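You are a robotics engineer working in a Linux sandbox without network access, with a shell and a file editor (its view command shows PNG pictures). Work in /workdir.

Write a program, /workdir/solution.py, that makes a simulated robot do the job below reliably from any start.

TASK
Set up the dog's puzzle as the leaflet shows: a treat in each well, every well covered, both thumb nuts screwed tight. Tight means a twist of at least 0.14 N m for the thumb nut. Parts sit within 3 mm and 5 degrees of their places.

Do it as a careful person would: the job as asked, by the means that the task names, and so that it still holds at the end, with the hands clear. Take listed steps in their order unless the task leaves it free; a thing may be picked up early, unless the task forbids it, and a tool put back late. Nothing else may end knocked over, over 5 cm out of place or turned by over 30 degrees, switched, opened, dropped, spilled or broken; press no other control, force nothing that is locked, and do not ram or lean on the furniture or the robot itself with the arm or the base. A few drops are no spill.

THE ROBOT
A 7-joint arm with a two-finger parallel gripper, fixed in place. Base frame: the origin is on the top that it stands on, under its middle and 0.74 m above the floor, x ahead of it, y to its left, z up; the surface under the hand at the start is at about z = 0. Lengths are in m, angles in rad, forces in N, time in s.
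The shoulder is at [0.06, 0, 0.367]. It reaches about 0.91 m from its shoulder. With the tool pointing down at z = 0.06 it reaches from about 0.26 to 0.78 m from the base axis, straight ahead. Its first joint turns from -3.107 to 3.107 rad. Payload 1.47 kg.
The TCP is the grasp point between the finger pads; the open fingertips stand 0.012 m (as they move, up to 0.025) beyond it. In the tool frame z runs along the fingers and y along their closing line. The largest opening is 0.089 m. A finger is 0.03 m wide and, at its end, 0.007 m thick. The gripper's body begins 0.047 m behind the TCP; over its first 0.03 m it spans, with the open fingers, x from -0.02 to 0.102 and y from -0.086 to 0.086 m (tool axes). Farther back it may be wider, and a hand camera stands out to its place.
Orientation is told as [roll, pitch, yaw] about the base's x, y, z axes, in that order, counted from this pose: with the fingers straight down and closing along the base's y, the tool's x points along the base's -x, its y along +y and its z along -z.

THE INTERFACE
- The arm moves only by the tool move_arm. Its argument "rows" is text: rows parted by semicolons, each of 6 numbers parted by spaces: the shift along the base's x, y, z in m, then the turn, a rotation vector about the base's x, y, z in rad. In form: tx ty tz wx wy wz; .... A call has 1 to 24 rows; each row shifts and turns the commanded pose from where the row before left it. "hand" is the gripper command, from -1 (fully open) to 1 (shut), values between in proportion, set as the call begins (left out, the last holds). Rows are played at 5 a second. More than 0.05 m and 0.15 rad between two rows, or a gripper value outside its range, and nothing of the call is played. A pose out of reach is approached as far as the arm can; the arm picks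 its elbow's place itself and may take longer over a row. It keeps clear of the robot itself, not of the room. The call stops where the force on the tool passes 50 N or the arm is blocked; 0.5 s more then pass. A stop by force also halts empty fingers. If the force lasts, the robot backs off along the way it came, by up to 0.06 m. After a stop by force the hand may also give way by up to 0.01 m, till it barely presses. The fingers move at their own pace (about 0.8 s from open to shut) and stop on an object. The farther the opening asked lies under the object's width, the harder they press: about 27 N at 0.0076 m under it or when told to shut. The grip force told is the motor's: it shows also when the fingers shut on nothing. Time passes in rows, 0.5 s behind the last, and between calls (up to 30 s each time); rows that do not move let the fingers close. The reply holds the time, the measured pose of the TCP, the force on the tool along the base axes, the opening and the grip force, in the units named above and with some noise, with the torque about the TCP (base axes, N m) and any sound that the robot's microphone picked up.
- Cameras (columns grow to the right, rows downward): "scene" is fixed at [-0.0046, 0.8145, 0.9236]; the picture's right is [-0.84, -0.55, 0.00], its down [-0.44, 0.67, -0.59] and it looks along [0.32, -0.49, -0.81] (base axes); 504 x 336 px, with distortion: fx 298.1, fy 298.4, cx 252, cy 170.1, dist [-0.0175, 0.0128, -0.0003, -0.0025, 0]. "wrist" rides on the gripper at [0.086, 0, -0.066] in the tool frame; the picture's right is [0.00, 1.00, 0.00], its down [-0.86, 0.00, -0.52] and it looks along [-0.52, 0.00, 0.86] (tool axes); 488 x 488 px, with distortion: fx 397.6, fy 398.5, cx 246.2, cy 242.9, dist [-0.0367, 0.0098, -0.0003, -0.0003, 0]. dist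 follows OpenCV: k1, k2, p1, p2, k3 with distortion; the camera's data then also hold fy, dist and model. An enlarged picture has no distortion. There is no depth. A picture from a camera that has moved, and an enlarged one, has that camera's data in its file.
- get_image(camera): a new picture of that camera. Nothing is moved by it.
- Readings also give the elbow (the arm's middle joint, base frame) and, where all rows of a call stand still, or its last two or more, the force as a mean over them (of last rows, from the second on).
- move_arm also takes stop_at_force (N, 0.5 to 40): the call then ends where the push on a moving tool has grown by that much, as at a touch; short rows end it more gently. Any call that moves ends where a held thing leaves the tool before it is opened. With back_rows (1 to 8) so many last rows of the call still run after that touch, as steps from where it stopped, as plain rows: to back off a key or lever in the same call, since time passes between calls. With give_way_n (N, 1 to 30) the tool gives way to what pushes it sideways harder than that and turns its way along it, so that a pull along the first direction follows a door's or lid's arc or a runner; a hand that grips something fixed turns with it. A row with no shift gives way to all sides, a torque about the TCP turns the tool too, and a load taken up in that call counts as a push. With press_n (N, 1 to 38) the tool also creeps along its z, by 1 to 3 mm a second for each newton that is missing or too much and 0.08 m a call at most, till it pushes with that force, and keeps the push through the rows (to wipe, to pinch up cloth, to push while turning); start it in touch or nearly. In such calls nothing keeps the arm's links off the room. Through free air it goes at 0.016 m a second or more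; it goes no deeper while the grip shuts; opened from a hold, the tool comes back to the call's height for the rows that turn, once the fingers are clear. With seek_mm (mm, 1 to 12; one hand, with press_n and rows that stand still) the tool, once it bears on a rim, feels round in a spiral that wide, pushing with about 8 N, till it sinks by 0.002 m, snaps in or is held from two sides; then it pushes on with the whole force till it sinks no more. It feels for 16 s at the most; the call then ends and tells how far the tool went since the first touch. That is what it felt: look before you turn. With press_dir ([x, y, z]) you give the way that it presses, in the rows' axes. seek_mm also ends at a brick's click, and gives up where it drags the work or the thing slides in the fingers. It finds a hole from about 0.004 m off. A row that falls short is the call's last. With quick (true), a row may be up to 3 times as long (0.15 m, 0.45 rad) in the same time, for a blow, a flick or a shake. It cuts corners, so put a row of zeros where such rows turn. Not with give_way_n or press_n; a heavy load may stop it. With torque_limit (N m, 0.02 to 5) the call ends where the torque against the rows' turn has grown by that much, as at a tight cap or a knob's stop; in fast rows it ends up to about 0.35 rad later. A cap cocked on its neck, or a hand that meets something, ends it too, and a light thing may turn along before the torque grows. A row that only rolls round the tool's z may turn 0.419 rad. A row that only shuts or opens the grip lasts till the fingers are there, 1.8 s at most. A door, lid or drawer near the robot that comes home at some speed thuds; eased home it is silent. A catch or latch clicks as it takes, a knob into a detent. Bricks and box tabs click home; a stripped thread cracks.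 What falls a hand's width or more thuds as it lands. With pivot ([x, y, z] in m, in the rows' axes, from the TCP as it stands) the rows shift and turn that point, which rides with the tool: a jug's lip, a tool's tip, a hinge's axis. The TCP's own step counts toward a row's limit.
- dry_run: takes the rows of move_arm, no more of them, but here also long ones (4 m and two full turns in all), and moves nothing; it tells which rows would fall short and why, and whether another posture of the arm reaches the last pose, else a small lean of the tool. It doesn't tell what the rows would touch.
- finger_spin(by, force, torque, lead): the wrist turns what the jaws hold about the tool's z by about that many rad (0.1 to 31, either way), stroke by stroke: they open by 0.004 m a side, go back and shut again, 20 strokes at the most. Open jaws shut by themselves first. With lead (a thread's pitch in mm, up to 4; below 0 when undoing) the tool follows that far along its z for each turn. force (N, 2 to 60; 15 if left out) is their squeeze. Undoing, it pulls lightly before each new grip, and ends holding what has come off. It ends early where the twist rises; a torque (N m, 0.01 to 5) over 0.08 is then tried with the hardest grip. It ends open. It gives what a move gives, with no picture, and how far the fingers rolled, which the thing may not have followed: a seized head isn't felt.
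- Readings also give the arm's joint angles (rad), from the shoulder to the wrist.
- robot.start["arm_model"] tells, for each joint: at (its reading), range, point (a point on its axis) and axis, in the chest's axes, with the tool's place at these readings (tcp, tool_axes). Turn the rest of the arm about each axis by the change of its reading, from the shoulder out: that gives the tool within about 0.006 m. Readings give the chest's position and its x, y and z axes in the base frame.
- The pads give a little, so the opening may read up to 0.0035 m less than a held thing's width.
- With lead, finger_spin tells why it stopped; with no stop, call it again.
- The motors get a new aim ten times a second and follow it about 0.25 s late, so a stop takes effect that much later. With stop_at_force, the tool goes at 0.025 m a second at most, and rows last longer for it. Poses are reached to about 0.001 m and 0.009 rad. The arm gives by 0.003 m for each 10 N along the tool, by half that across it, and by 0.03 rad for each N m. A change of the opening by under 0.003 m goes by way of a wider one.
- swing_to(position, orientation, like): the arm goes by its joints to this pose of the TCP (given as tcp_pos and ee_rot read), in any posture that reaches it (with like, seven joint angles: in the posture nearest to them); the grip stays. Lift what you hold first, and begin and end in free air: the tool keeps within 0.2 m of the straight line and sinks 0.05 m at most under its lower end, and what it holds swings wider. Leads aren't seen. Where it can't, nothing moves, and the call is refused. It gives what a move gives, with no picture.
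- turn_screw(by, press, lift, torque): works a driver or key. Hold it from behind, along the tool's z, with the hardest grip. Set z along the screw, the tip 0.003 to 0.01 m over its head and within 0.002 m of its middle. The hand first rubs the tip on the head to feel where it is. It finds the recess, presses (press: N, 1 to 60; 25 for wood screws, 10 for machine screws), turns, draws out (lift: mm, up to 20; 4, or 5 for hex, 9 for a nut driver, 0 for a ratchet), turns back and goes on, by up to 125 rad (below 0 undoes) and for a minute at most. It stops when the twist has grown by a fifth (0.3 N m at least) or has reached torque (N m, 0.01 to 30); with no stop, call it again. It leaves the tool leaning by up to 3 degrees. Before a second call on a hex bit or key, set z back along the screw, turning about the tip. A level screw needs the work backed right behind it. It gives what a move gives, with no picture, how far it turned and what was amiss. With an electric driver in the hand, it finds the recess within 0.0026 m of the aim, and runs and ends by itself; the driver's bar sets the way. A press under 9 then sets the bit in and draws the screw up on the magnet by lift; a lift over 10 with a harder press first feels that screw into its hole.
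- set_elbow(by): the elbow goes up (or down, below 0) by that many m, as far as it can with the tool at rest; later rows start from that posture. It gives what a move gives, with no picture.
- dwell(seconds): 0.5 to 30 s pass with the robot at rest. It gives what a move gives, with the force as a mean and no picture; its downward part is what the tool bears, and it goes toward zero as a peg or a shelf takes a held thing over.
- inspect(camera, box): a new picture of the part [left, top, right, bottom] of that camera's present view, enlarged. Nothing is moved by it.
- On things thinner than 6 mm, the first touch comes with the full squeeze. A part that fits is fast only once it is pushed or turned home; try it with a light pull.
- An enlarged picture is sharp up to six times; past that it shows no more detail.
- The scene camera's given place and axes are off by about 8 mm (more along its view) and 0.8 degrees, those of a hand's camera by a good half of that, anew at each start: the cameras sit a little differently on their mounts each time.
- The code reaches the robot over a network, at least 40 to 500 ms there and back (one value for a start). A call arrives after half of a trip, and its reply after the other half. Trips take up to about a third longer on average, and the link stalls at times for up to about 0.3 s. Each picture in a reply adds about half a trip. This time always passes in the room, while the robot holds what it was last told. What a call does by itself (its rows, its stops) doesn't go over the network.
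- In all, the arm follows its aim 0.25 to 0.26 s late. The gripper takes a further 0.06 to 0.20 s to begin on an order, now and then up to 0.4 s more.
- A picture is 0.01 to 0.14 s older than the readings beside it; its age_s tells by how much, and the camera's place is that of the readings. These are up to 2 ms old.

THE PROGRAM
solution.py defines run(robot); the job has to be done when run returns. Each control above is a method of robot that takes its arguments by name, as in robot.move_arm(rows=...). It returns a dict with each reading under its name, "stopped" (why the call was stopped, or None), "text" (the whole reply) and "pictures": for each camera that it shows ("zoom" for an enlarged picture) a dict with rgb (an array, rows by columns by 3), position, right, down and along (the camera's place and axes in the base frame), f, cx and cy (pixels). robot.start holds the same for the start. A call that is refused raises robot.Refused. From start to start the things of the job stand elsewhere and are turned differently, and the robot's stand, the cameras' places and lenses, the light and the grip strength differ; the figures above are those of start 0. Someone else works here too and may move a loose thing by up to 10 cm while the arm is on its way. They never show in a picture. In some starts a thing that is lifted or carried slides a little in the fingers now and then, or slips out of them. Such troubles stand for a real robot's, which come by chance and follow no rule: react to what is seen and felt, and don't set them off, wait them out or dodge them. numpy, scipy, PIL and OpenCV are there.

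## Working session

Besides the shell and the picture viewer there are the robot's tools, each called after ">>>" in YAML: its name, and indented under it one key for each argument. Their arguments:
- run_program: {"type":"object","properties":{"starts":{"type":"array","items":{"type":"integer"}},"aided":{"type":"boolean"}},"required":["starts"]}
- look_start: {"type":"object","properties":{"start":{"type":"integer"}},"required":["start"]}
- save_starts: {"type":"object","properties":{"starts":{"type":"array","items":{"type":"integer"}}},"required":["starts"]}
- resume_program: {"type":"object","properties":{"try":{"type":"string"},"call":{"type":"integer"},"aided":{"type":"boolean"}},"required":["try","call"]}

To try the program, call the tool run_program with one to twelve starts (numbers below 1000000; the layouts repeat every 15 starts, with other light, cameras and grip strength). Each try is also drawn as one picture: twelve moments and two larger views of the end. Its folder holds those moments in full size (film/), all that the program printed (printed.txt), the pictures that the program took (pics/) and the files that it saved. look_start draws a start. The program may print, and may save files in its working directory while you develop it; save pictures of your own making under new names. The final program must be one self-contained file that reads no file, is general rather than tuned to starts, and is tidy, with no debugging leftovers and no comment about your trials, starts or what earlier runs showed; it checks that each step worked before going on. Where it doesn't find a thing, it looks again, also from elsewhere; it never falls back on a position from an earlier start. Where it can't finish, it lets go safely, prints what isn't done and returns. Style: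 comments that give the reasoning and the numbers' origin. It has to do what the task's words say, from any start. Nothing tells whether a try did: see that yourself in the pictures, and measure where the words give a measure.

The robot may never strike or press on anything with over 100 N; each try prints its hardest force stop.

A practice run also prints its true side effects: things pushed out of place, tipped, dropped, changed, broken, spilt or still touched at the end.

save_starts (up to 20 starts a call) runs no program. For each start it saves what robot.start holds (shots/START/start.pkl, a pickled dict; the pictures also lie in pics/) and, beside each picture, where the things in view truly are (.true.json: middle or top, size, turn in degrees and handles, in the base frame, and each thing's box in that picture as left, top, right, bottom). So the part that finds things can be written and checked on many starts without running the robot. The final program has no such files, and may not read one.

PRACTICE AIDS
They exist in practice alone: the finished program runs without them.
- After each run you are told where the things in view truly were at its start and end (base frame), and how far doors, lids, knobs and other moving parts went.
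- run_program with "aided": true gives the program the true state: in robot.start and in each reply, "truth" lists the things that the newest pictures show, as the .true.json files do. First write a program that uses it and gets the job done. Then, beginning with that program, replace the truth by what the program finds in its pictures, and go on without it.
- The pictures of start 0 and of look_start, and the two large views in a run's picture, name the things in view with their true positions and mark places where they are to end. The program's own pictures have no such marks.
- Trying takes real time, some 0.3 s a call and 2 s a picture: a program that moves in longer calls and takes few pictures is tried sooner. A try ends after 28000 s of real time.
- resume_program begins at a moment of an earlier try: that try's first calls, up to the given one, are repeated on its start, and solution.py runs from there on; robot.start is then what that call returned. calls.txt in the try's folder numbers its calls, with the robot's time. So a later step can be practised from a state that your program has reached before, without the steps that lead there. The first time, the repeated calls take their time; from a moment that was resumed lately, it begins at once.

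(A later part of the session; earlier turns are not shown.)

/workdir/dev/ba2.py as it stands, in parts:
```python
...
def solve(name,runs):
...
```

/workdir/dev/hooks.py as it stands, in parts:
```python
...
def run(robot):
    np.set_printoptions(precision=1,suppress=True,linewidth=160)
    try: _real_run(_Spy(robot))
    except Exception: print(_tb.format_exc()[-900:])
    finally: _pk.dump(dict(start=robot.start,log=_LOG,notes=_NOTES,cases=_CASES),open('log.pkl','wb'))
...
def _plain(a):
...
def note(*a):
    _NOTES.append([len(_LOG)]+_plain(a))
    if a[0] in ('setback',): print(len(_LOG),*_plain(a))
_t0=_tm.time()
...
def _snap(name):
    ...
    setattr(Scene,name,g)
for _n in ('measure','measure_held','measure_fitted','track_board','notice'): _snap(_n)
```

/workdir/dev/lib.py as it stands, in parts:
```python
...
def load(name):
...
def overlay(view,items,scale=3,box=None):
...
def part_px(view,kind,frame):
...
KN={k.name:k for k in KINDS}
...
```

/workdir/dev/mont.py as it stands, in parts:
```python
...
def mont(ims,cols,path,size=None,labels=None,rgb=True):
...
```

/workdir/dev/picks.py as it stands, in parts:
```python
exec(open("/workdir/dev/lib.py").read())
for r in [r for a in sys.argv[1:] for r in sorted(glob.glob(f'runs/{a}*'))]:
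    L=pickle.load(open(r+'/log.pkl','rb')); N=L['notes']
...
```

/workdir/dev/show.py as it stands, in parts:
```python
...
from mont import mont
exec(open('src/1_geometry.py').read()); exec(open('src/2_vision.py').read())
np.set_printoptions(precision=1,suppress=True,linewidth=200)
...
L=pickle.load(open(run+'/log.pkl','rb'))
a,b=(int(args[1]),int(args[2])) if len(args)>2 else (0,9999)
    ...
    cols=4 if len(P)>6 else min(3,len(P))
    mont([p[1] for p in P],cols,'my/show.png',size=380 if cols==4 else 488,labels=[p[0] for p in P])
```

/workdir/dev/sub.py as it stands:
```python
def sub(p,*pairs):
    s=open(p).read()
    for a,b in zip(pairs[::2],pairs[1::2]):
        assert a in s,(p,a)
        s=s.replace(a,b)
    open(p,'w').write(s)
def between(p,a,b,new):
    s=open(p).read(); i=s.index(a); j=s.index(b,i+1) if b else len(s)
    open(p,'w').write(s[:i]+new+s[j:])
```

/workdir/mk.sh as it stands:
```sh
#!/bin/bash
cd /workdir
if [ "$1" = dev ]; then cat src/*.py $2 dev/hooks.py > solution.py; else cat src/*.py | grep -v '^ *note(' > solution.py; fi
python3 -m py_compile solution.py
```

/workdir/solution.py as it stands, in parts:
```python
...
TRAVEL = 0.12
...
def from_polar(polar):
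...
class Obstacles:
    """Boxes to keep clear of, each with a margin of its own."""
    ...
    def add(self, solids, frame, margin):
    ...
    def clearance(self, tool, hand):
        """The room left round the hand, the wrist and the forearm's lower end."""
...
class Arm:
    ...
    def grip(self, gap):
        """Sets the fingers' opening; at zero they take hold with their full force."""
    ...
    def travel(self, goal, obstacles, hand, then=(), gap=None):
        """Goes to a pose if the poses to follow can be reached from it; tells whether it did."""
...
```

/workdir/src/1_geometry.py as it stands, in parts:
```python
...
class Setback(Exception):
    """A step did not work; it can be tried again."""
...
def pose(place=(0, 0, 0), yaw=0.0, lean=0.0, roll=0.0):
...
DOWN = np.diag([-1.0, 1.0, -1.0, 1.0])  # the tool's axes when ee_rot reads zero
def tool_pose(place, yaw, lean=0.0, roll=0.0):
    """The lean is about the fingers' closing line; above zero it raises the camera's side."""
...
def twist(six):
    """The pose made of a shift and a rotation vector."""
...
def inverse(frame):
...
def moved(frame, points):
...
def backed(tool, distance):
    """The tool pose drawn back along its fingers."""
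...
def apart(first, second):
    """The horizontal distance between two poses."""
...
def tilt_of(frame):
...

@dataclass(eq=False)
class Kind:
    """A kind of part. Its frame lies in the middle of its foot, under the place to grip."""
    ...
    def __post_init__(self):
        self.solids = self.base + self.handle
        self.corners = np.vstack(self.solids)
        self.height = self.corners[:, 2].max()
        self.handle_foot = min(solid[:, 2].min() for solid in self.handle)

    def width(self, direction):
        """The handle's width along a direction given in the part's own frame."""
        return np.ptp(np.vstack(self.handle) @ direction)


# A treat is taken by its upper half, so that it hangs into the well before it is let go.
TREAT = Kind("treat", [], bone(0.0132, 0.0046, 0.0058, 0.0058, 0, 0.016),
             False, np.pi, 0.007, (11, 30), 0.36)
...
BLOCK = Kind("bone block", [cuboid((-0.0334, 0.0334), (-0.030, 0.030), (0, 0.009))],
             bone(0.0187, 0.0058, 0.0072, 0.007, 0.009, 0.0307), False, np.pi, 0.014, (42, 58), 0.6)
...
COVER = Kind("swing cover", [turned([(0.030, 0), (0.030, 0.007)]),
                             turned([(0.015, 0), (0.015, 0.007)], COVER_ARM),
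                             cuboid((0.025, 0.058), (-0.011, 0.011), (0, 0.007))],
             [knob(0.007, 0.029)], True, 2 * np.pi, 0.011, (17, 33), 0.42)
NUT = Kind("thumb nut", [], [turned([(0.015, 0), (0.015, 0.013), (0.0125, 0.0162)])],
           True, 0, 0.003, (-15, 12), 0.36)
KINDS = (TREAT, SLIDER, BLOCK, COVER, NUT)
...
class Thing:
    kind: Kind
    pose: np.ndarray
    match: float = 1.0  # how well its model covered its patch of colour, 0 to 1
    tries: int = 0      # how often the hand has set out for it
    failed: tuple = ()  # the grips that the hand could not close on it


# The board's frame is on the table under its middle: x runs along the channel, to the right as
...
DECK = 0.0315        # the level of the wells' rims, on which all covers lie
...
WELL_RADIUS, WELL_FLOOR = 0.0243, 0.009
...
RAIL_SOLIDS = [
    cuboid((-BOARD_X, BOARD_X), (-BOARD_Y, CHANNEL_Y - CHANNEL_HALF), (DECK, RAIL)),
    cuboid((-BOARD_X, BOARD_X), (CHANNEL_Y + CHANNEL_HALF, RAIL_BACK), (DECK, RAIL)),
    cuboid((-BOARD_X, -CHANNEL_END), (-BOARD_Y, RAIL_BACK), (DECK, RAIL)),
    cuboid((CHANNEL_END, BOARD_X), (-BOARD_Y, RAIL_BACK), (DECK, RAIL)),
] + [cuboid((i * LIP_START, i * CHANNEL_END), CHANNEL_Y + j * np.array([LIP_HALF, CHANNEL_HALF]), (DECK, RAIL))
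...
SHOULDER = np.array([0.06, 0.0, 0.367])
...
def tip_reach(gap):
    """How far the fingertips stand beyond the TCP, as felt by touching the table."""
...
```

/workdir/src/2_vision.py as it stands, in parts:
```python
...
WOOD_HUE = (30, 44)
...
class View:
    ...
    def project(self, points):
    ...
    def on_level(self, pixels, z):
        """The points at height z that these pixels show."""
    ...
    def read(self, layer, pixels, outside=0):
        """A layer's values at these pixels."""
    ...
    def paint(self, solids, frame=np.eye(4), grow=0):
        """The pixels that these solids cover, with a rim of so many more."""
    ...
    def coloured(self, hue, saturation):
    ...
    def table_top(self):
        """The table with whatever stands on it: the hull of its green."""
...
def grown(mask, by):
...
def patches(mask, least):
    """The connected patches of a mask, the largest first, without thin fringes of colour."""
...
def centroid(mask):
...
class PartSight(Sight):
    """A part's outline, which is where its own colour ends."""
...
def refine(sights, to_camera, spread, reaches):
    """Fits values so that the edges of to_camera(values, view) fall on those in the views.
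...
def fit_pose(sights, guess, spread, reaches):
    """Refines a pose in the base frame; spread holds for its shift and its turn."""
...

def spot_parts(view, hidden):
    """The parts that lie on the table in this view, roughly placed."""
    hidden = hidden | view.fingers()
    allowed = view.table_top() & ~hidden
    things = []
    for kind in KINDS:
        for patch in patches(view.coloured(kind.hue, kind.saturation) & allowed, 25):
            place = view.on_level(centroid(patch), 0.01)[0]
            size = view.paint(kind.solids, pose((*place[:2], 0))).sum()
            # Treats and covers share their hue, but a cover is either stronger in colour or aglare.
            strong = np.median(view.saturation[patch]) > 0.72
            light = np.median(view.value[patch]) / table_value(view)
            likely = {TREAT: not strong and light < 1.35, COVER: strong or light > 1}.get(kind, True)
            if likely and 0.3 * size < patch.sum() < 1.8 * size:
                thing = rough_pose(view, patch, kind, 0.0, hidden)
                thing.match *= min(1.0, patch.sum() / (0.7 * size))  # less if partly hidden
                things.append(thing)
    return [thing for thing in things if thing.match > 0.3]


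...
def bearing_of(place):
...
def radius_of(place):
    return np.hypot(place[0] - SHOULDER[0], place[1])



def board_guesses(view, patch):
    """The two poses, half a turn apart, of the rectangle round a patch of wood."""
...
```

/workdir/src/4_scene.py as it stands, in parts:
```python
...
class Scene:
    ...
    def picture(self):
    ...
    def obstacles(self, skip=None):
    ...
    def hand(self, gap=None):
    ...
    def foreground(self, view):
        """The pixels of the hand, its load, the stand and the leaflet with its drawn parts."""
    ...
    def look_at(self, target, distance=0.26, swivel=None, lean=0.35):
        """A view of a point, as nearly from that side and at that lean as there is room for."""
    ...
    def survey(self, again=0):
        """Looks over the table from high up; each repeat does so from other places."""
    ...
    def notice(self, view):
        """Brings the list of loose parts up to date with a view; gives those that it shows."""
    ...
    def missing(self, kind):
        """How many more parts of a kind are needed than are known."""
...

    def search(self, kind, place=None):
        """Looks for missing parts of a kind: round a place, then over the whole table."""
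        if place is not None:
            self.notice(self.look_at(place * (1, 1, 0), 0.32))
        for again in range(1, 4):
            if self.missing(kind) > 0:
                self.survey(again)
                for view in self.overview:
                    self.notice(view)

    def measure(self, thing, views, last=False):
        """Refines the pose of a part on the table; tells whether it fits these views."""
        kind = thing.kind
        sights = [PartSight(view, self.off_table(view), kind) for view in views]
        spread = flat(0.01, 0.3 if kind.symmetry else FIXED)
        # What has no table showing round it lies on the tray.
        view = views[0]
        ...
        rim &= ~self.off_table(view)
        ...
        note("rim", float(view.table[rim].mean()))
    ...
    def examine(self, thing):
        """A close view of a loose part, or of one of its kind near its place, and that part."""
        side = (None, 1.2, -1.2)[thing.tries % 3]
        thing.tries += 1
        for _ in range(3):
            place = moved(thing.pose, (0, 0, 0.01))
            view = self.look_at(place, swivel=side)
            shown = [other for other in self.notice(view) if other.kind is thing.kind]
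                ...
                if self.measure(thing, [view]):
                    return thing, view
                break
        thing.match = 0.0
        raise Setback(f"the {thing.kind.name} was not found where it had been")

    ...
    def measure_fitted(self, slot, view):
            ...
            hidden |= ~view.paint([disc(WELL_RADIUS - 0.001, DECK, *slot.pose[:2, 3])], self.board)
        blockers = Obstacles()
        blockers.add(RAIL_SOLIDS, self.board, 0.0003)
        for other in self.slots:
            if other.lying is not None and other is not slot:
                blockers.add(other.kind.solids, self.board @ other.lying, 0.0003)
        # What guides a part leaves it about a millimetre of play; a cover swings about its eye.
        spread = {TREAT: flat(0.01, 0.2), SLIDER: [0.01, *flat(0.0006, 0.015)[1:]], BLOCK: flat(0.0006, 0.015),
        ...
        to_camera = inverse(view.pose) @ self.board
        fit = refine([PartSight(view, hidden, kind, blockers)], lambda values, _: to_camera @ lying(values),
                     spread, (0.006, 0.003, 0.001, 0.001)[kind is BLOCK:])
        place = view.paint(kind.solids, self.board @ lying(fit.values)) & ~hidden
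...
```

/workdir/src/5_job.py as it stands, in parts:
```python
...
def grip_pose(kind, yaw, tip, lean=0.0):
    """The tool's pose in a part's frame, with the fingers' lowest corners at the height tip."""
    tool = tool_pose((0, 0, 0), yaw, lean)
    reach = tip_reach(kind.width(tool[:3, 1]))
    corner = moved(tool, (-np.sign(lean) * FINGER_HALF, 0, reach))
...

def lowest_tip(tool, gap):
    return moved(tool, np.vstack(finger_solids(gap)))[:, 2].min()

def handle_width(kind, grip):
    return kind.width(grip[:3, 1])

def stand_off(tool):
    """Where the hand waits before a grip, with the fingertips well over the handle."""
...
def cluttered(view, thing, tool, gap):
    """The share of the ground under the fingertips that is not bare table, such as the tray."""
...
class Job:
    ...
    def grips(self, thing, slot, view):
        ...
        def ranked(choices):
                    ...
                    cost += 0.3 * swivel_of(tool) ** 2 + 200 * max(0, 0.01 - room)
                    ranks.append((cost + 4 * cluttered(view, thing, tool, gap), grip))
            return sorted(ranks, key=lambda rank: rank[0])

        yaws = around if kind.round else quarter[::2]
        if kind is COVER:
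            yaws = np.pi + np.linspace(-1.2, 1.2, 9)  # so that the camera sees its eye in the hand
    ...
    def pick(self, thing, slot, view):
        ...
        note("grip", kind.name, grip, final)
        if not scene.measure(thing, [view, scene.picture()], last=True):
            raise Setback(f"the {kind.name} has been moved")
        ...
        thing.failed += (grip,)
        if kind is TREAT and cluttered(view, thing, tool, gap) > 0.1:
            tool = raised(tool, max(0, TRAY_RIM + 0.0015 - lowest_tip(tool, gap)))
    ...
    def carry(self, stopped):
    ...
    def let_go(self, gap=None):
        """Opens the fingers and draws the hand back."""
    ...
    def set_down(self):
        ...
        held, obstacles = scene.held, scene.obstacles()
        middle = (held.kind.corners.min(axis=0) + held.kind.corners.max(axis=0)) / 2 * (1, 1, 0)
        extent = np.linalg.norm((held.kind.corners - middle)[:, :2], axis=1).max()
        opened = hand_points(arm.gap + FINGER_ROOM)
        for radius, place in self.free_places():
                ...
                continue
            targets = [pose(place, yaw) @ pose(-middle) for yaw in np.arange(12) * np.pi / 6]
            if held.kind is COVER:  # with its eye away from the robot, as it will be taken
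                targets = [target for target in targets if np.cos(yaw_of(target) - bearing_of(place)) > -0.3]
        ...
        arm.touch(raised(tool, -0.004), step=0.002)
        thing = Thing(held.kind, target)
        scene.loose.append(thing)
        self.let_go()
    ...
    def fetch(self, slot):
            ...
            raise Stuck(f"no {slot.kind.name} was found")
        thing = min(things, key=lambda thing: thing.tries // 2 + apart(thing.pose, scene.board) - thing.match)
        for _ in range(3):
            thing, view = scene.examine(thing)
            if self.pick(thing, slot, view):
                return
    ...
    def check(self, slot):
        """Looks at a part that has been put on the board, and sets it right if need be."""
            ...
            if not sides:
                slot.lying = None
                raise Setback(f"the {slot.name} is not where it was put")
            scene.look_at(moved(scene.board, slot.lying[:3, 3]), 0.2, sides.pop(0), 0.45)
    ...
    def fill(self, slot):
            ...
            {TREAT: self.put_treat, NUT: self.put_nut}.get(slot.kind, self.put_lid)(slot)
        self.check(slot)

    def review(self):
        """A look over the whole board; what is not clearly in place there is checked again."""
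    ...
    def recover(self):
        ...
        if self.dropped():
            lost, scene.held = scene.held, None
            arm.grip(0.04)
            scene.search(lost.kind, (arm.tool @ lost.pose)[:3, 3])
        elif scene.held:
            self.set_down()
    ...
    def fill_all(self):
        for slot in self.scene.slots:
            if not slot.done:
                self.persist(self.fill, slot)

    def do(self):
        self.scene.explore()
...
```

```bash
cd /workdir && cp -r src my/src_024 && python3 - <<'E'
exec(open('dev/sub.py').read())
sub('src/1_geometry.py',
"""    failed: tuple = ()  # the grips that the hand could not close on it
""","""    failed: tuple = ()  # the grips that the hand could not close on it
    fallen: bool = False  # whether it may lie on top of something, or not upright
""",
"""        self.handle_foot = min(solid[:, 2].min() for solid in self.handle)

    def width(self, direction):
        \"\"\"The handle's width along a direction given in the part's own frame.\"\"\"
        return np.ptp(np.vstack(self.handle) @ direction)
""","""        self.handle_foot = min(solid[:, 2].min() for solid in self.handle)

    def width(self, grip):
        \"\"\"The width between fingers posed so in its frame; those from below take its base.\"\"\"
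        from_below = self.base and tilt_of(grip @ DOWN) > MOST_LEAN
        return np.ptp(np.vstack(self.base if from_below else self.handle) @ grip[:3, 1])
""",
"""@dataclass(eq=False)
class Kind:""","""# Beyond these leans the camera, or the box on the hand's other side, would meet the table.
LEAST_LEAN, MOST_LEAN = -0.62, 1.06


@dataclass(eq=False)
class Kind:""")
sub('src/2_vision.py',
"""def spot_parts(view, hidden):""","""def crossing(views, masks):
    \"\"\"The point at which the rays through the masks' middles meet; for one ray, the deck's level.\"\"\"
    weights = np.diag([0, 0, 1e-4])
    pulls = weights[2] * DECK
    for view, mask in zip(views, masks):
        eye = view.pose[:3, 3]
        ray = view.on_level(centroid(mask), 0)[0] - eye
        across = np.eye(3) - np.outer(ray, ray) / (ray @ ray)
        weights, pulls = weights + across, pulls + across @ eye
    return np.linalg.solve(weights, pulls)


def tumbled_pose(sights, masks):
    \"\"\"The pose, in any orientation, that best fits a part's patches in several views; and how well.\"\"\"
    kind, views = sights[0].kind, [sight.view for sight in sights]
    middle = crossing(views, masks)

    def drawn(frame):
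        return [sight.view.paint(kind.solids, frame) & ~sight.hidden for sight in sights]

    def match(frame):
        return np.mean([(one & other).sum() / (one | other).sum() for one, other in zip(drawn(frame), masks)])

    step = np.pi / 8
    guesses = []
    for tilt in step * np.arange(5 if kind is TREAT else 9):  # a treat is as good either way up
        for way in np.linspace(0, 2 * np.pi, max(1, round(16 * np.sin(tilt))), endpoint=False):
            for yaw in np.arange(0, max(kind.symmetry, step) - 0.01, step):
                frame = pose(middle, way, tilt) @ pose((0, 0, -kind.height / 3), yaw)
                guesses.append(pose(middle - crossing(views, drawn(frame))) @ frame)
    spread = [0.006] * 3 + [0.25] * 3
    fits = [fit_pose(sights, guess, spread, (0.006, 0.004, 0.002, 0.001, 0.001))
            for guess in sorted(guesses, key=match, reverse=True)[:16]]
    note("tumbled", kind.name, [(frame, fit, float(match(frame))) for frame, fit in fits])
    return max(((frame, (fit.share + match(frame)) / 2) for frame, fit in fits), key=lambda pair: pair[1])


def spot_parts(view, hidden):""",
"""    return np.hypot(place[0] - SHOULDER[0], place[1])



""","""    return np.hypot(place[0] - SHOULDER[0], place[1])


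""")
between('src/4_scene.py',"    def search(self","    def measure(self",'''    def search(self, kind):
        """Looks over the whole table for missing parts of a kind."""
        for again in range(1, 4):
            if self.missing(kind) > 0:
                self.survey(again)
                for view in self.overview:
                    self.notice(view)
                for view in self.overview:
                    for patch in self.strays(view, kind)[0][:max(0, self.missing(kind))]:
                        self.loose.append(Thing(kind, pose(crossing([view], [patch])), fallen=True))

    def strays(self, view, kind):
        """The patches of a kind's colour that are no known part's, and the pixels that may hide more."""
        own = view.coloured(kind.hue, kind.saturation) & ~view.coloured(WOOD_HUE, 0)
        hidden = self.foreground(view)
        known = [(thing.kind, thing.pose) for thing in self.loose if thing.match > 0]
        known += [(slot.kind, self.board @ slot.lying) for slot in self.slots if slot.lying is not None
                  and not (slot.kind is TREAT and kind is not TREAT)]
        for other, frame in known:
            alike = other.hue[0] < kind.hue[1] - 5 and kind.hue[0] < other.hue[1] - 5
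            hidden |= view.paint(other.solids, frame, 4) & (alike | ~grown(own, 3))
        own &= view.table_top() & ~hidden
        found = []
        for patch in patches(own, 25):
            size = view.paint(kind.solids, pose(crossing([view], [patch]))).sum()
            if 0.2 * size < patch.sum() < 2 * size:
                found.append(patch)
        return found, hidden

    def blockers(self, skip=None):
        """What may stand between the camera and a part on the board."""
        blockers = Obstacles()
        blockers.add(RAIL_SOLIDS, self.board, 0.0003)
        for slot in self.slots:
            if slot.lying is not None and slot is not skip:
                blockers.add(slot.kind.solids, self.board @ slot.lying, 0.0003)
        return blockers

    def examine_fallen(self, thing):
        """Finds how a fallen part lies, from three sides; gives the last view."""
        kind, place = thing.kind, thing.pose[:3, 3]
        thing.match = 0.0
        sights, masks = [], []
        for distance, swivel, lean in ((0.38, None, 0.5), (0.22, -1.6, 0.1), (0.22, 0, 0.1), (0.22, 1.6, 0.1)):
            view = self.look_at(place, distance, swivel, lean)
            found, hidden = self.strays(view, kind)
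            if found:
                masks.append(min(found, key=lambda patch: np.linalg.norm(crossing([view], [patch]) - place)))
                sights.append(PartSight(view, hidden, kind, self.blockers()))
                place = crossing([sight.view for sight in sights], masks)
        if len(sights) > 1:
            thing.pose, thing.match = tumbled_pose(sights, masks)
        note("fallen", kind.name, thing.pose, float(thing.match), len(sights))
        if thing.match < 0.5:
            self.loose.remove(thing)
            raise Setback(f"the {kind.name} was not found where it fell")
        return view

''')
sub('src/4_scene.py',
"""        side = (None, 1.2, -1.2)[thing.tries % 3]
        thing.tries += 1
""","""        side = (None, 1.2, -1.2)[thing.tries % 3]
        thing.tries += 1
        if thing.fallen:
            return thing, self.examine_fallen(thing)
""",
"""                    return thing, view
                break
""","""                    return thing, view
                thing.fallen = thing.tries > 1
                break
""",
"""        blockers = Obstacles()
        blockers.add(RAIL_SOLIDS, self.board, 0.0003)
        for other in self.slots:
            if other.lying is not None and other is not slot:
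                blockers.add(other.kind.solids, self.board @ other.lying, 0.0003)
        # What""","""        # What""",
"""        fit = refine([PartSight(view, hidden, kind, blockers)], lambda values, _: to_camera @ lying(values),
                     spread, (0.006, 0.003, 0.001, 0.001)[kind is BLOCK:])""",
"""        fit = refine([PartSight(view, hidden, kind, self.blockers(slot))],
                     lambda values, _: to_camera @ lying(values),
                     spread, (0.006, 0.003, 0.001, 0.001)[kind is BLOCK:])""")
s=open('src/5_job.py').read()
s=s.replace("handle_width(kind, grip)","kind.width(grip)").replace("kind.width(tool[:3, 1])","kind.width(tool)")
open('src/5_job.py','w').write(s)
between('src/5_job.py',"def handle_width","def stand_off",'')
sub('src/5_job.py',
"""def lowest_tip(tool, gap):""",'''def lean_of(grip):
    """How far a tool posed so in a part's frame leans, once the part is upright."""
    return np.arctan2(grip[2, 0], -grip[2, 2])


def righting_grips(thing):
    """The costs and poses of the grips on a fallen part; those that can stand it upright cost least."""
    kind = thing.kind
    middle = np.vstack(kind.base or kind.handle)[:, 2].max() / 2
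    for yaw, lean in itertools.product(np.arange(24) * np.pi / 12, np.arange(-0.6, np.pi + 0.6, 0.15)):
        turned_tool = tool_pose((0, 0, middle), yaw, lean)
        square = np.isclose(np.sin(2 * yaw), 0)
        world = thing.pose @ turned_tool
        if (tilt_of(world @ DOWN) > MOST_LEAN or abs(world[2, 1]) > 0.5 or kind.width(turned_tool) > 0.068
                or not (square or kind.round)):
            continue
        cost = abs(lean) + 3 * max(0, lean - MOST_LEAN) + 3 * abs(world[2, 1])
        if lean < MOST_LEAN:
            for more in (0, 0.004):
                yield cost + 300 * more, grip_pose(kind, yaw, kind.handle_foot + 0.003 + more, lean)
        else:
            for short in (0, 0.005, 0.012)[:2 if kind.base else 3]:
                depth = tip_reach(kind.width(turned_tool)) - 0.006 + short
                yield cost + 150 * short, backed(turned_tool, depth)


def lowest_tip(tool, gap):''',
"""        yaws = around if kind.round else quarter[::2]
""","""        if thing.fallen:
            yield from ((grip, False) for _, grip in ranked(righting_grips(thing))[:20])
            return
        yaws = around if kind.round else quarter[::2]
""",
"""        if not scene.measure(thing, [view, scene.picture()], last=True):""",
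"""        if not thing.fallen and not scene.measure(thing, [view, scene.picture()], last=True):""",
"""        if kind is TREAT and cluttered(""","""        if kind is TREAT and not thing.fallen and cluttered(""",
"""        middle = (held.kind.corners.min(axis=0) + held.kind.corners.max(axis=0)) / 2 * (1, 1, 0)
        extent = np.linalg.norm((held.kind.corners - middle)[:, :2], axis=1).max()
""","""        # What was taken from below cannot be stood upright at once; it is tipped as far as it goes.
        lean = lean_of(inverse(held.pose))
        excess = max(0, (lean + 1) % (2 * np.pi) - 1 - MOST_LEAN)
        rest = twist(np.r_[0, 0, 0, -excess * held.pose[1, :3]])
        corners = moved(rest, held.kind.corners)
        middle = np.r_[(corners.min(axis=0) + corners.max(axis=0))[:2] / 2, corners[:, 2].min()]
        extent = np.linalg.norm((corners - middle)[:, :2], axis=1).max()
""",
"""            targets = [pose(place, yaw) @ pose(-middle) for yaw in np.arange(12) * np.pi / 6]
            if held.kind is COVER:  # with""","""            targets = [pose(place, yaw) @ pose(-middle) @ rest for yaw in np.arange(12) * np.pi / 6]
            if held.kind is COVER and abs(lean) < 0.95:  # with""",
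"""        thing = Thing(held.kind, target)
""","""        thing = Thing(held.kind, target, fallen=excess > 0.4)
""",
"""        thing = min(things, key=lambda thing: thing.tries // 2 + apart(thing.pose, scene.board) - thing.match)
        for _ in range(3):
            thing, view = scene.examine(thing)
""","""        # What has fallen may lie in the way of the others.
        thing = min(things, key=lambda thing: thing.tries // 2 + apart(thing.pose, scene.board)
                    - (2.5 if thing.fallen else thing.match))
        for _ in range(5):
            thing, view = scene.examine(thing)
            if thing.fallen and scene.fell_into_well(thing):
                raise Setback("the treat has fallen into a well")
""",
"""                slot.lying = None
                raise""","""                scene.loose.append(Thing(slot.kind, scene.board @ slot.lying, fallen=True))
                slot.lying = None
                raise""",
"""(slot)
        self.check(slot)
""","""(slot)
        if not slot.done:
            self.check(slot)
""",
"""        \"\"\"Frees the hand after a setback, and looks for a part that has slipped out of it.\"\"\"""",
"""        \"\"\"Frees the hand after a setback, and marks where a part has slipped out of it.\"\"\"""",
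"""            lost, scene.held = scene.held, None
            arm.grip(0.04)
            scene.search(lost.kind, (arm.tool @ lost.pose)[:3, 3])
""","""            place = (arm.tool @ scene.held.pose)[:2, 3]
            scene.loose.append(Thing(scene.held.kind, pose((*place, 0)), fallen=True))
            scene.held = None
            self.let_go(0.04)
""")
sub('src/4_scene.py',"""    def measure(self, thing""",'''    def fell_into_well(self, thing):
        """Whether a fallen part is a treat below the rim of an empty well, which it then fills."""
        lying = inverse(self.board) @ thing.pose
        for slot in self.slots:
            if (thing.kind is slot.kind is TREAT and slot.lying is None and apart(lying, slot.pose) < WELL_RADIUS
                    and moved(lying, TREAT.corners)[:, 2].max() < DECK + 0.0005):
                slot.lying, slot.done = lying, True
                self.loose.remove(thing)
                return True
        return False

    def measure(self, thing''')
sub('dev/hooks.py',"""    if a[0] in ('setback',): print(len(_LOG),*_plain(a))""","""    if a[0] in ('setback',) and 'has slipped' not in a[1]: print(len(_LOG),*_plain(a))""",
"""'track_board','notice'): _snap(_n)""","""'track_board','notice','examine_fallen'): _snap(_n)""",
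"""print(_tb.format_exc()[-900:])""","""print(_tb.format_exc()[-420:])""")
E
cat > dev/drop.py <<'E'

# ---- dev: lets go of parts over the board, to practise the recovery
_bring=Job.bring
_dropped=set()
_rng=None
DROP_SHARE=1.0
def _dropping(self,slot,height,targets=None):
    global _rng
    if _rng is None: _rng=np.random.default_rng(int(abs(self.scene.board[0,3])*1e7))
    if slot.name not in _dropped:
        _dropped.add(slot.name)
        if _rng.random()<DROP_SHARE:
            arm,scene=self.arm,self.scene
            for _ in range(10):
                place=moved(scene.board,(_rng.uniform(-.14,.14),_rng.uniform(-.095,.095),TRAVEL))
                tool=from_polar([bearing_of(place),radius_of(place),TRAVEL,_rng.uniform(-1.5,1.5),0,0])
                if scene.obstacles().clearance(tool,scene.hand())>0.004 and arm.travel(tool,scene.obstacles(),scene.hand()):
                    arm.grip(arm.gap+0.012); arm.grip(0)
                    note('drop',slot.name,moved(inverse(scene.board),place))
                    self.carry(None)
    return _bring(self,slot,height,targets)
Job.bring=_dropping
E
./mk.sh dev dev/drop.py; grep -n "handle_width\|\.search(" src/*.py; python3 -m pyflakes solution.py 2>&1 | head
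```

```text
src/5_job.py:240:        scene.search(slot.kind)
src/5_job.py:445:            scene.search(lost.kind, (arm.tool @ lost.pose)[:3, 3])
python3.13: No module named pyflakesTraceback (most recent call last):
  File "<stdin>", line 160, in <module>
  File "<string>", line 8, in between
ValueError: substring not found
  File "solution.py", line 1501
    def kind.width(grip):
            ^
SyntaxError: expected '('
```

```bash
cd /workdir && python3 - <<'E'
exec(open('dev/sub.py').read())
between('src/5_job.py',"def kind.width","def stand_off",'')
sub('src/5_job.py',
"""def lowest_tip(tool, gap):""",'''def lean_of(grip):
    """How far a tool posed so in a part's frame leans, once the part is upright."""
    return np.arctan2(grip[2, 0], -grip[2, 2])


def righting_grips(thing):
    """The costs and poses of the grips on a fallen part; those that can stand it upright cost least."""
    kind = thing.kind
    middle = np.vstack(kind.base or kind.handle)[:, 2].max() / 2
    for yaw, lean in itertools.product(np.arange(24) * np.pi / 12, np.arange(-0.6, np.pi + 0.6, 0.15)):
        grip = tool_pose((0, 0, middle), yaw, lean)
        square = np.isclose(np.sin(2 * yaw), 0)
        tool = thing.pose @ grip
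        if (tilt_of(tool @ DOWN) > MOST_LEAN or abs(tool[2, 1]) > 0.5 or kind.width(grip) > 0.068
                or not (square or kind.round)):
            continue
        cost = abs(lean) + 3 * max(0, lean - MOST_LEAN) + 3 * abs(tool[2, 1])
        if lean < MOST_LEAN:
            for short in (0, 0.004):
                yield cost + 150 * short, grip_pose(kind, yaw, kind.handle_foot + 0.003 + short, lean)
        else:
            for short in (0, 0.005, 0.012)[:2 if kind.base else 3]:
                yield cost + 150 * short, backed(grip, tip_reach(kind.width(grip)) - 0.006 + short)


def lowest_tip(tool, gap):''',
"""        yaws = around if kind.round else quarter[::2]
""","""        if thing.fallen:
            yield from ((grip, False) for _, grip in ranked(righting_grips(thing))[:20])
            return
        yaws = around if kind.round else quarter[::2]
""",
"""        if not scene.measure(thing, [view, scene.picture()], last=True):""",
"""        if not thing.fallen and not scene.measure(thing, [view, scene.picture()], last=True):""",
"""        if kind is TREAT and cluttered(""","""        if kind is TREAT and not thing.fallen and cluttered(""",
"""        middle = (held.kind.corners.min(axis=0) + held.kind.corners.max(axis=0)) / 2 * (1, 1, 0)
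        extent = np.linalg.norm((held.kind.corners - middle)[:, :2], axis=1).max()
""","""        # What was taken from below cannot be stood upright at once; it is tipped as far as it goes.
        lean = lean_of(inverse(held.pose))
        excess = max(0, (lean + 1) % (2 * np.pi) - 1 - MOST_LEAN)
        rest = twist(np.r_[0, 0, 0, -excess * held.pose[1, :3]])
        corners = moved(rest, held.kind.corners)
        middle = np.r_[(corners.min(axis=0) + corners.max(axis=0))[:2] / 2, corners[:, 2].min()]
        extent = np.linalg.norm((corners - middle)[:, :2], axis=1).max()
""",
"""            targets = [pose(place, yaw) @ pose(-middle) for yaw in np.arange(12) * np.pi / 6]
            if held.kind is COVER:  # with""","""            targets = [pose(place, yaw) @ pose(-middle) @ rest for yaw in np.arange(12) * np.pi / 6]
            if held.kind is COVER and abs(lean) < 0.95:  # with""",
"""        thing = Thing(held.kind, target)
""","""        thing = Thing(held.kind, target, fallen=excess > 0.4)
""",
"""        thing = min(things, key=lambda thing: thing.tries // 2 + apart(thing.pose, scene.board) - thing.match)
        for _ in range(3):
            thing, view = scene.examine(thing)
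""","""        # What has fallen may lie in the way of the others.
        thing = min(things, key=lambda thing: thing.tries // 2 + apart(thing.pose, scene.board)
                    - (2.5 if thing.fallen else thing.match))
        for _ in range(5):
            thing, view = scene.examine(thing)
            if thing.fallen and scene.fell_into_well(thing):
                raise Setback("the treat has fallen into a well")
""",
"""                slot.lying = None
                raise""","""                scene.loose.append(Thing(slot.kind, scene.board @ slot.lying, fallen=True))
                slot.lying = None
                raise""",
"""(slot)
        self.check(slot)
""","""(slot)
        if not slot.done:
            self.check(slot)
""",
"""        \"\"\"Frees the hand after a setback, and looks for a part that has slipped out of it.\"\"\"""",
"""        \"\"\"Frees the hand after a setback, and marks where a part has slipped out of it.\"\"\"""",
"""            lost, scene.held = scene.held, None
            arm.grip(0.04)
            scene.search(lost.kind, (arm.tool @ lost.pose)[:3, 3])
""","""            place = (arm.tool @ scene.held.pose)[:2, 3]
            scene.loose.append(Thing(scene.held.kind, pose((*place, 0)), fallen=True))
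            scene.held = None
            arm.grip(0.04)
""")
sub('src/4_scene.py',"""    def measure(self, thing""",'''    def fell_into_well(self, thing):
        """Whether a fallen part is a treat below the rim of an empty well, which it then fills."""
        lying = inverse(self.board) @ thing.pose
        for slot in self.slots:
            if (thing.kind is slot.kind is TREAT and slot.lying is None and apart(lying, slot.pose) < WELL_RADIUS
                    and moved(lying, TREAT.corners)[:, 2].max() < DECK + 0.0005):
                slot.lying, slot.done = lying, True
                self.loose.remove(thing)
                return True
        return False

    def measure(self, thing''')
sub('dev/hooks.py',"""    if a[0] in ('setback',): print(len(_LOG),*_plain(a))""","""    if a[0] in ('setback',) and 'has slipped' not in a[1] and 'left the tool' not in a[1]: print(len(_LOG),*_plain(a))""",
"""'track_board','notice'): _snap(_n)""","""'track_board','notice','examine_fallen'): _snap(_n)""",
"""print(_tb.format_exc()[-900:])""","""print(_tb.format_exc()[-420:])""")
E
./mk.sh dev dev/drop.py; grep -n "handle_width\|\.search(\|\.width(" src/*.py
```

```text
src/5_job.py:7:    reach = tip_reach(kind.width(tool))
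src/5_job.py:28:        if (tilt_of(tool @ DOWN) > MOST_LEAN or abs(tool[2, 1]) > 0.5 or kind.width(grip) > 0.068
src/5_job.py:37:                yield cost + 150 * short, backed(grip, tip_reach(kind.width(grip)) - 0.006 + short)
src/5_job.py:114:        hand = hand_points(kind.width(grip) + FINGER_ROOM)
src/5_job.py:136:                tool, gap = thing.pose @ grip, kind.width(grip) + FINGER_ROOM
src/5_job.py:167:            tool, gap = thing.pose @ grip, kind.width(grip) + FINGER_ROOM
src/5_job.py:190:        note("closed", arm.gap, kind.width(grip), arm.reply["grasp_force"], arm.reply["wrist_force"])
src/5_job.py:192:        if not -0.006 < arm.gap - kind.width(grip) < 0.003:
src/5_job.py:269:        scene.search(slot.kind)
src/5_job.py:358:            gap = kind.width(grip) + FINGER_ROOM
```

```bash
cd /workdir && python3 - <<'E'
exec(open('dev/sub.py').read())
sub('src/5_job.py',"""                    ranks.append((cost + 4 * cluttered(view, thing, tool, gap), grip))""","""                    ranks.append((cost + (0 if thing.fallen else 4 * cluttered(view, thing, tool, gap)), grip))""")
E
./mk.sh dev dev/drop.py; python3 - <<'E'
exec(open('dev/lib.py').read())
import time
for k in KINDS:
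    for tilt in (0,0.5,1.57,2.4,3.14):
        t=Thing(k,pose((.4,0,0.02),0.3,tilt)@pose(yaw=0.2),fallen=True)
        g=sorted(righting_grips(t),key=lambda x:x[0])
        print(k.name,tilt,len(g),[round(lean_of(x[1]),2) for x in g[:3]],end=' | ')
    print()
E
```

```text
treat 0 96 [np.float64(0.0), np.float64(0.0), np.float64(0.0)] | treat 0.5 91 [np.float64(0.0), np.float64(0.0), np.float64(-0.15)] | treat 1.57 40 [np.float64(-0.6), np.float64(0.6), np.float64(0.75)] | treat 2.4 60 [np.float64(1.5), np.float64(1.65), np.float64(1.5)] | treat 3.14 132 [np.float64(2.1), np.float64(2.1), np.float64(2.1)] | 
slider 0 576 [np.float64(0.0), np.float64(0.0), np.float64(0.0)] | slider 0.5 502 [np.float64(0.0), np.float64(0.0), np.float64(-0.15)] | slider 1.57 60 [np.float64(0.6), np.float64(-0.6), np.float64(0.75)] | slider 2.4 40 [np.float64(1.5), np.float64(1.65), np.float64(1.5)] | slider 3.14 88 [np.float64(2.1), np.float64(2.1), np.float64(2.1)] | 
bone block 0 96 [np.float64(0.0), np.float64(0.0), np.float64(0.0)] | bone block 0.5 88 [np.float64(0.0), np.float64(0.0), np.float64(-0.15)] | bone block 1.57 30 [np.float64(-0.6), np.float64(0.6), np.float64(0.75)] | bone block 2.4 40 [np.float64(1.5), np.float64(1.65), np.float64(1.5)] | bone block 3.14 88 [np.float64(2.1), np.float64(2.1), np.float64(2.1)] | 
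swing cover 0 576 [np.float64(0.0), np.float64(0.0), np.float64(0.0)] | swing cover 0.5 514 [np.float64(0.0), np.float64(0.0), np.float64(-0.15)] | swing cover 1.57 100 [np.float64(0.6), np.float64(-0.6), np.float64(0.75)] | swing cover 2.4 122 [np.float64(1.35), np.float64(1.5), np.float64(1.35)] | swing cover 3.14 132 [np.float64(2.1), np.float64(2.1), np.float64(2.1)] | 
thumb nut 0 576 [np.float64(0.0), np.float64(0.0), np.float64(0.0)] | thumb nut 0.5 556 [np.float64(0.0), np.float64(0.0), np.float64(-0.15)] | thumb nut 1.57 160 [np.float64(0.6), np.float64(-0.6), np.float64(0.75)] | thumb nut 2.4 360 [np.float64(1.35), np.float64(1.5), np.float64(1.35)] | thumb nut 3.14 792 [np.float64(2.1), np.float64(2.1), np.float64(2.1)] | 
```

>>> run_program:
  starts: [48]
  aided: true

```text
start 48: the program ran to its end; ended at 479 s after 208 calls; force stops 0; side effects: none; picture: runs/026_start48/film.png
truly, at the start (base frame, m): puzzle board middle [0.443, -0.147, 0.025], turned -46.0 degrees; bone treat middle [0.381, 0.237, 0.008], turned 162.0 degrees; bone treat middle [0.228, 0.047, 0.012], turned -50.0 degrees; bone treat middle [0.197, -0.139, 0.008], turned 139.0 degrees; bone treat middle [0.334, 0.055, 0.012], turned 23.0 degrees; bone treat middle [0.279, -0.191, 0.008], turned -173.0 degrees; puzzle slider middle [0.32, -0.313, 0.014], turned 86.0 degrees; swing cover middle [0.577, -0.409, 0.015], turned -115.0 degrees; puzzle slider middle [0.726, -0.17, 0.014], turned 17.0 degrees; swing cover middle [0.707, -0.298, 0.015], turned 155.0 degrees; bone block middle [0.492, 0.018, 0.016], turned -65.0 degrees; thumb nut middle [0.444, 0.114, 0.008], turned 124.0 degrees; thumb nut middle [0.193, 0.212, 0.008], turned -171.0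 degrees; dog puzzle leaflet middle [0.618, 0.123, 0.133], turned -45.0 degrees; treat tray middle [0.251, 0.039, 0.005], turned -45.0 degrees
truly, at the end (base frame, m): puzzle board middle [0.443, -0.147, 0.025], turned -46.0 degrees; bone treat middle [0.436, -0.388, 0.008], turned 120.0 degrees; bone treat middle [0.197, -0.139, 0.008], turned 139.0 degrees; bone treat middle [0.366, -0.132, 0.02], turned -55.0 degrees; bone treat middle [0.279, -0.191, 0.008], turned -173.0 degrees; puzzle slider middle [0.32, -0.313, 0.014], turned 86.0 degrees; swing cover middle [0.577, -0.409, 0.015], turned -115.0 degrees; puzzle slider middle [0.726, -0.17, 0.014], turned 17.0 degrees; swing cover middle [0.707, -0.298, 0.015], turned 155.0 degrees; bone block middle [0.492, 0.018, 0.016], turned -65.0 degrees; thumb nut middle [0.193, 0.212, 0.008], turned -171.0 degrees
68 setback the treat cannot be reached
83 setback the treat cannot be reached
98 setback the treat cannot be reached
112 setback the treat cannot be reached
150 setback the treat met the rim of its well
175 setback the treat met the rim of its well
200 setback the treat met the rim of its well
Stopped: the treat met the rim of its well. Not done: treat in the front left well, treat in the front middle well, treat in the front right well, treat in the back left well, treat in the back right well, left slider, right slider, bone block, left swing cover, right swing cover, left thumb nut, right thumb nut
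```

```bash
cd /workdir && cat > dev/falls.py <<'E'
exec(open('dev/lib.py').read())
import os
TN={'treat':'bone treat','slider':'puzzle slider'}
pics='-p' in sys.argv
ims=[]
for r in [r for a in sys.argv[1:] if a[0]!='-' for r in sorted(glob.glob(f'runs/{a}*'))]:
    try: L,cam,V=load(os.path.basename(r))
    except Exception as e: print(r,'no log'); continue
    for n in L['notes']:
        if n[1]=='fallen':
            k=KN[n[2]]; P=n[3]; vs=[m for m in V if m<=n[0]][-4:]
            c=[c for c in L['cases'] if c['name']=='examine_fallen' and c['n']<=n[0]][-1]
            cen=moved(P,(k.corners.min(0)+k.corners.max(0))/2)
            tr=[t for m in vs for t in (V[m].truth or []) if t['name']==TN.get(k.name,k.name)]
            t=min(tr,key=lambda t:np.linalg.norm(np.array(t['centre'])-cen)) if tr else None
            print(r[5:],n[0],k.name,'score %.2f'%n[4],n[5],'inb',1000*moved(inverse(c['board']),cen),'tilt %.0f'%np.degrees(tilt_of(P)),'| true',t and t.get('tilt'),t and 1000*(cen-t['centre']))
            if pics:
                for m in vs[1:]:
                    v=V[m]; x,y=v.project(cen[None])[0].astype(int); h=45 if k in(TREAT,NUT) else 95
                    x=np.clip(x,h,488-h); y=np.clip(y,h,488-h)
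                    im=overlay(v,[(part_px(v,k,P),(255,0,255))],3,(x-h,y-h,x+h,y+h)); im=cv2.resize(im,(270,270),interpolation=cv2.INTER_AREA)
                    cv2.putText(im,f'{r[14:]}:{m}',(2,12),0,0.45,(255,255,255),1); ims.append(im)
if pics: mont(ims[:36],6,'my/show.png',(270,270))
E
cat dev/mont.py; python3 dev/falls.py 026 -p; python3 dev/show.py 026 -k=drop,grip,setback,closed -q | cut -c1-200 | head -40
```

```text
import cv2,numpy as np
def mont(ims,cols,path,size=None,labels=None,rgb=True):
    ims=[np.ascontiguousarray(i) for i in ims]
    if size: ims=[cv2.resize(i,(size,int(size*i.shape[0]/i.shape[1])),interpolation=cv2.INTER_AREA if size<i.shape[1] else cv2.INTER_CUBIC) for i in ims]
    ims=[np.dstack([i]*3) if i.ndim==2 else i.copy() for i in ims]
    H=max(i.shape[0] for i in ims);W=max(i.shape[1] for i in ims)
    ims=[np.pad(i,((0,H-i.shape[0]),(0,W-i.shape[1]),(0,0))) for i in ims]
    if labels is not None:
        for i,l in zip(ims,labels): cv2.putText(i,str(l),(4,16),0,0.5,(255,255,0),1,cv2.LINE_AA)
    while len(ims)%cols: ims.append(ims[0]*0)
    m=np.vstack([np.hstack(ims[i:i+cols]) for i in range(0,len(ims),cols)])
    cv2.imwrite(path,m[:,:,::-1] if rgb else m)
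026_start48 68 treat score 0.80 4 inb [-64.8 -44.9  25.7] tilt 90 | true 90 [ 0.5  0.2 -0. ]
026_start48 83 treat score 0.78 4 inb [-64.5 -44.9  26.3] tilt 90 | true 90 [ 0.6 -0.   0.5]
026_start48 98 treat score 0.80 4 inb [-64.5 -44.9  26.1] tilt 89 | true 90 [ 0.7 -0.   0.4]
026_start48 112 treat score 0.78 4 inb [-64.7 -45.   26.2] tilt 90 | true 90 [0.5 0.  0.5]Traceback (most recent call last):
  File "/workdir/dev/falls.py", line 23, in <module>
    if pics: mont(ims[:36],6,'my/show.png',(270,270))
             ~~~~^^^^^^^^^^^^^^^^^^^^^^^^^^^^^^^^^^^^
  File "/workdir/dev/mont.py", line 4, in mont
    if size: ims=[cv2.resize(i,(size,int(size*i.shape[0]/i.shape[1])),interpolation=cv2.INTER_AREA if size<i.shape[1] else cv2.INTER_CUBIC) for i in ims]
                                         ~~~~~~~~~~~~~~~^~~~~~~~~~~
TypeError: unsupported operand type(s) for /: 'tuple' and 'int'
```

```bash
cd /workdir && sed -i "s/(270,270))$/270)/" dev/falls.py && python3 dev/falls.py 026 -p >/dev/null; python3 dev/show.py 026 -k=drop,grip,setback,closed | cut -c1-200 | head -40
```

```text
42 grip treat [-0.  -0.  32.2][180.   0.  -0.] True
46 closed 0.0197 0.0208 28.1 [0.5 1.1 1.7]
53 drop treat in the front left well [-76.9 -68.1 120. ]
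53 setback the part has slipped out of the fingers
68 setback the treat cannot be reached
83 setback the treat cannot be reached
98 setback the treat cannot be reached
112 setback the treat cannot be reached
118 grip treat [-0.  -2.  31.7][180.   17.2 -90. ] False
122 closed 0.0361 0.038 27.8 [0.2 -0.8 1.4]
137 grip treat [-0.  -0.  32.2][180.   0.  -0.] True
141 closed 0.0199 0.0208 27.6 [0.6 0.5 0.5]
150 setback the treat met the rim of its well
162 grip treat [-0.  -0.  32.2][180.   0. 180.] True
166 closed 0.0198 0.0208 27.8 [0.2 -0.1 0.1]
175 setback the treat met the rim of its well
187 grip treat [-0.  -0.  32.2][180.   0. 180.] True
191 closed 0.02 0.0208 27.8 [0.2 -0.8 -0.1]
200 setback the treat met the rim of its well
```

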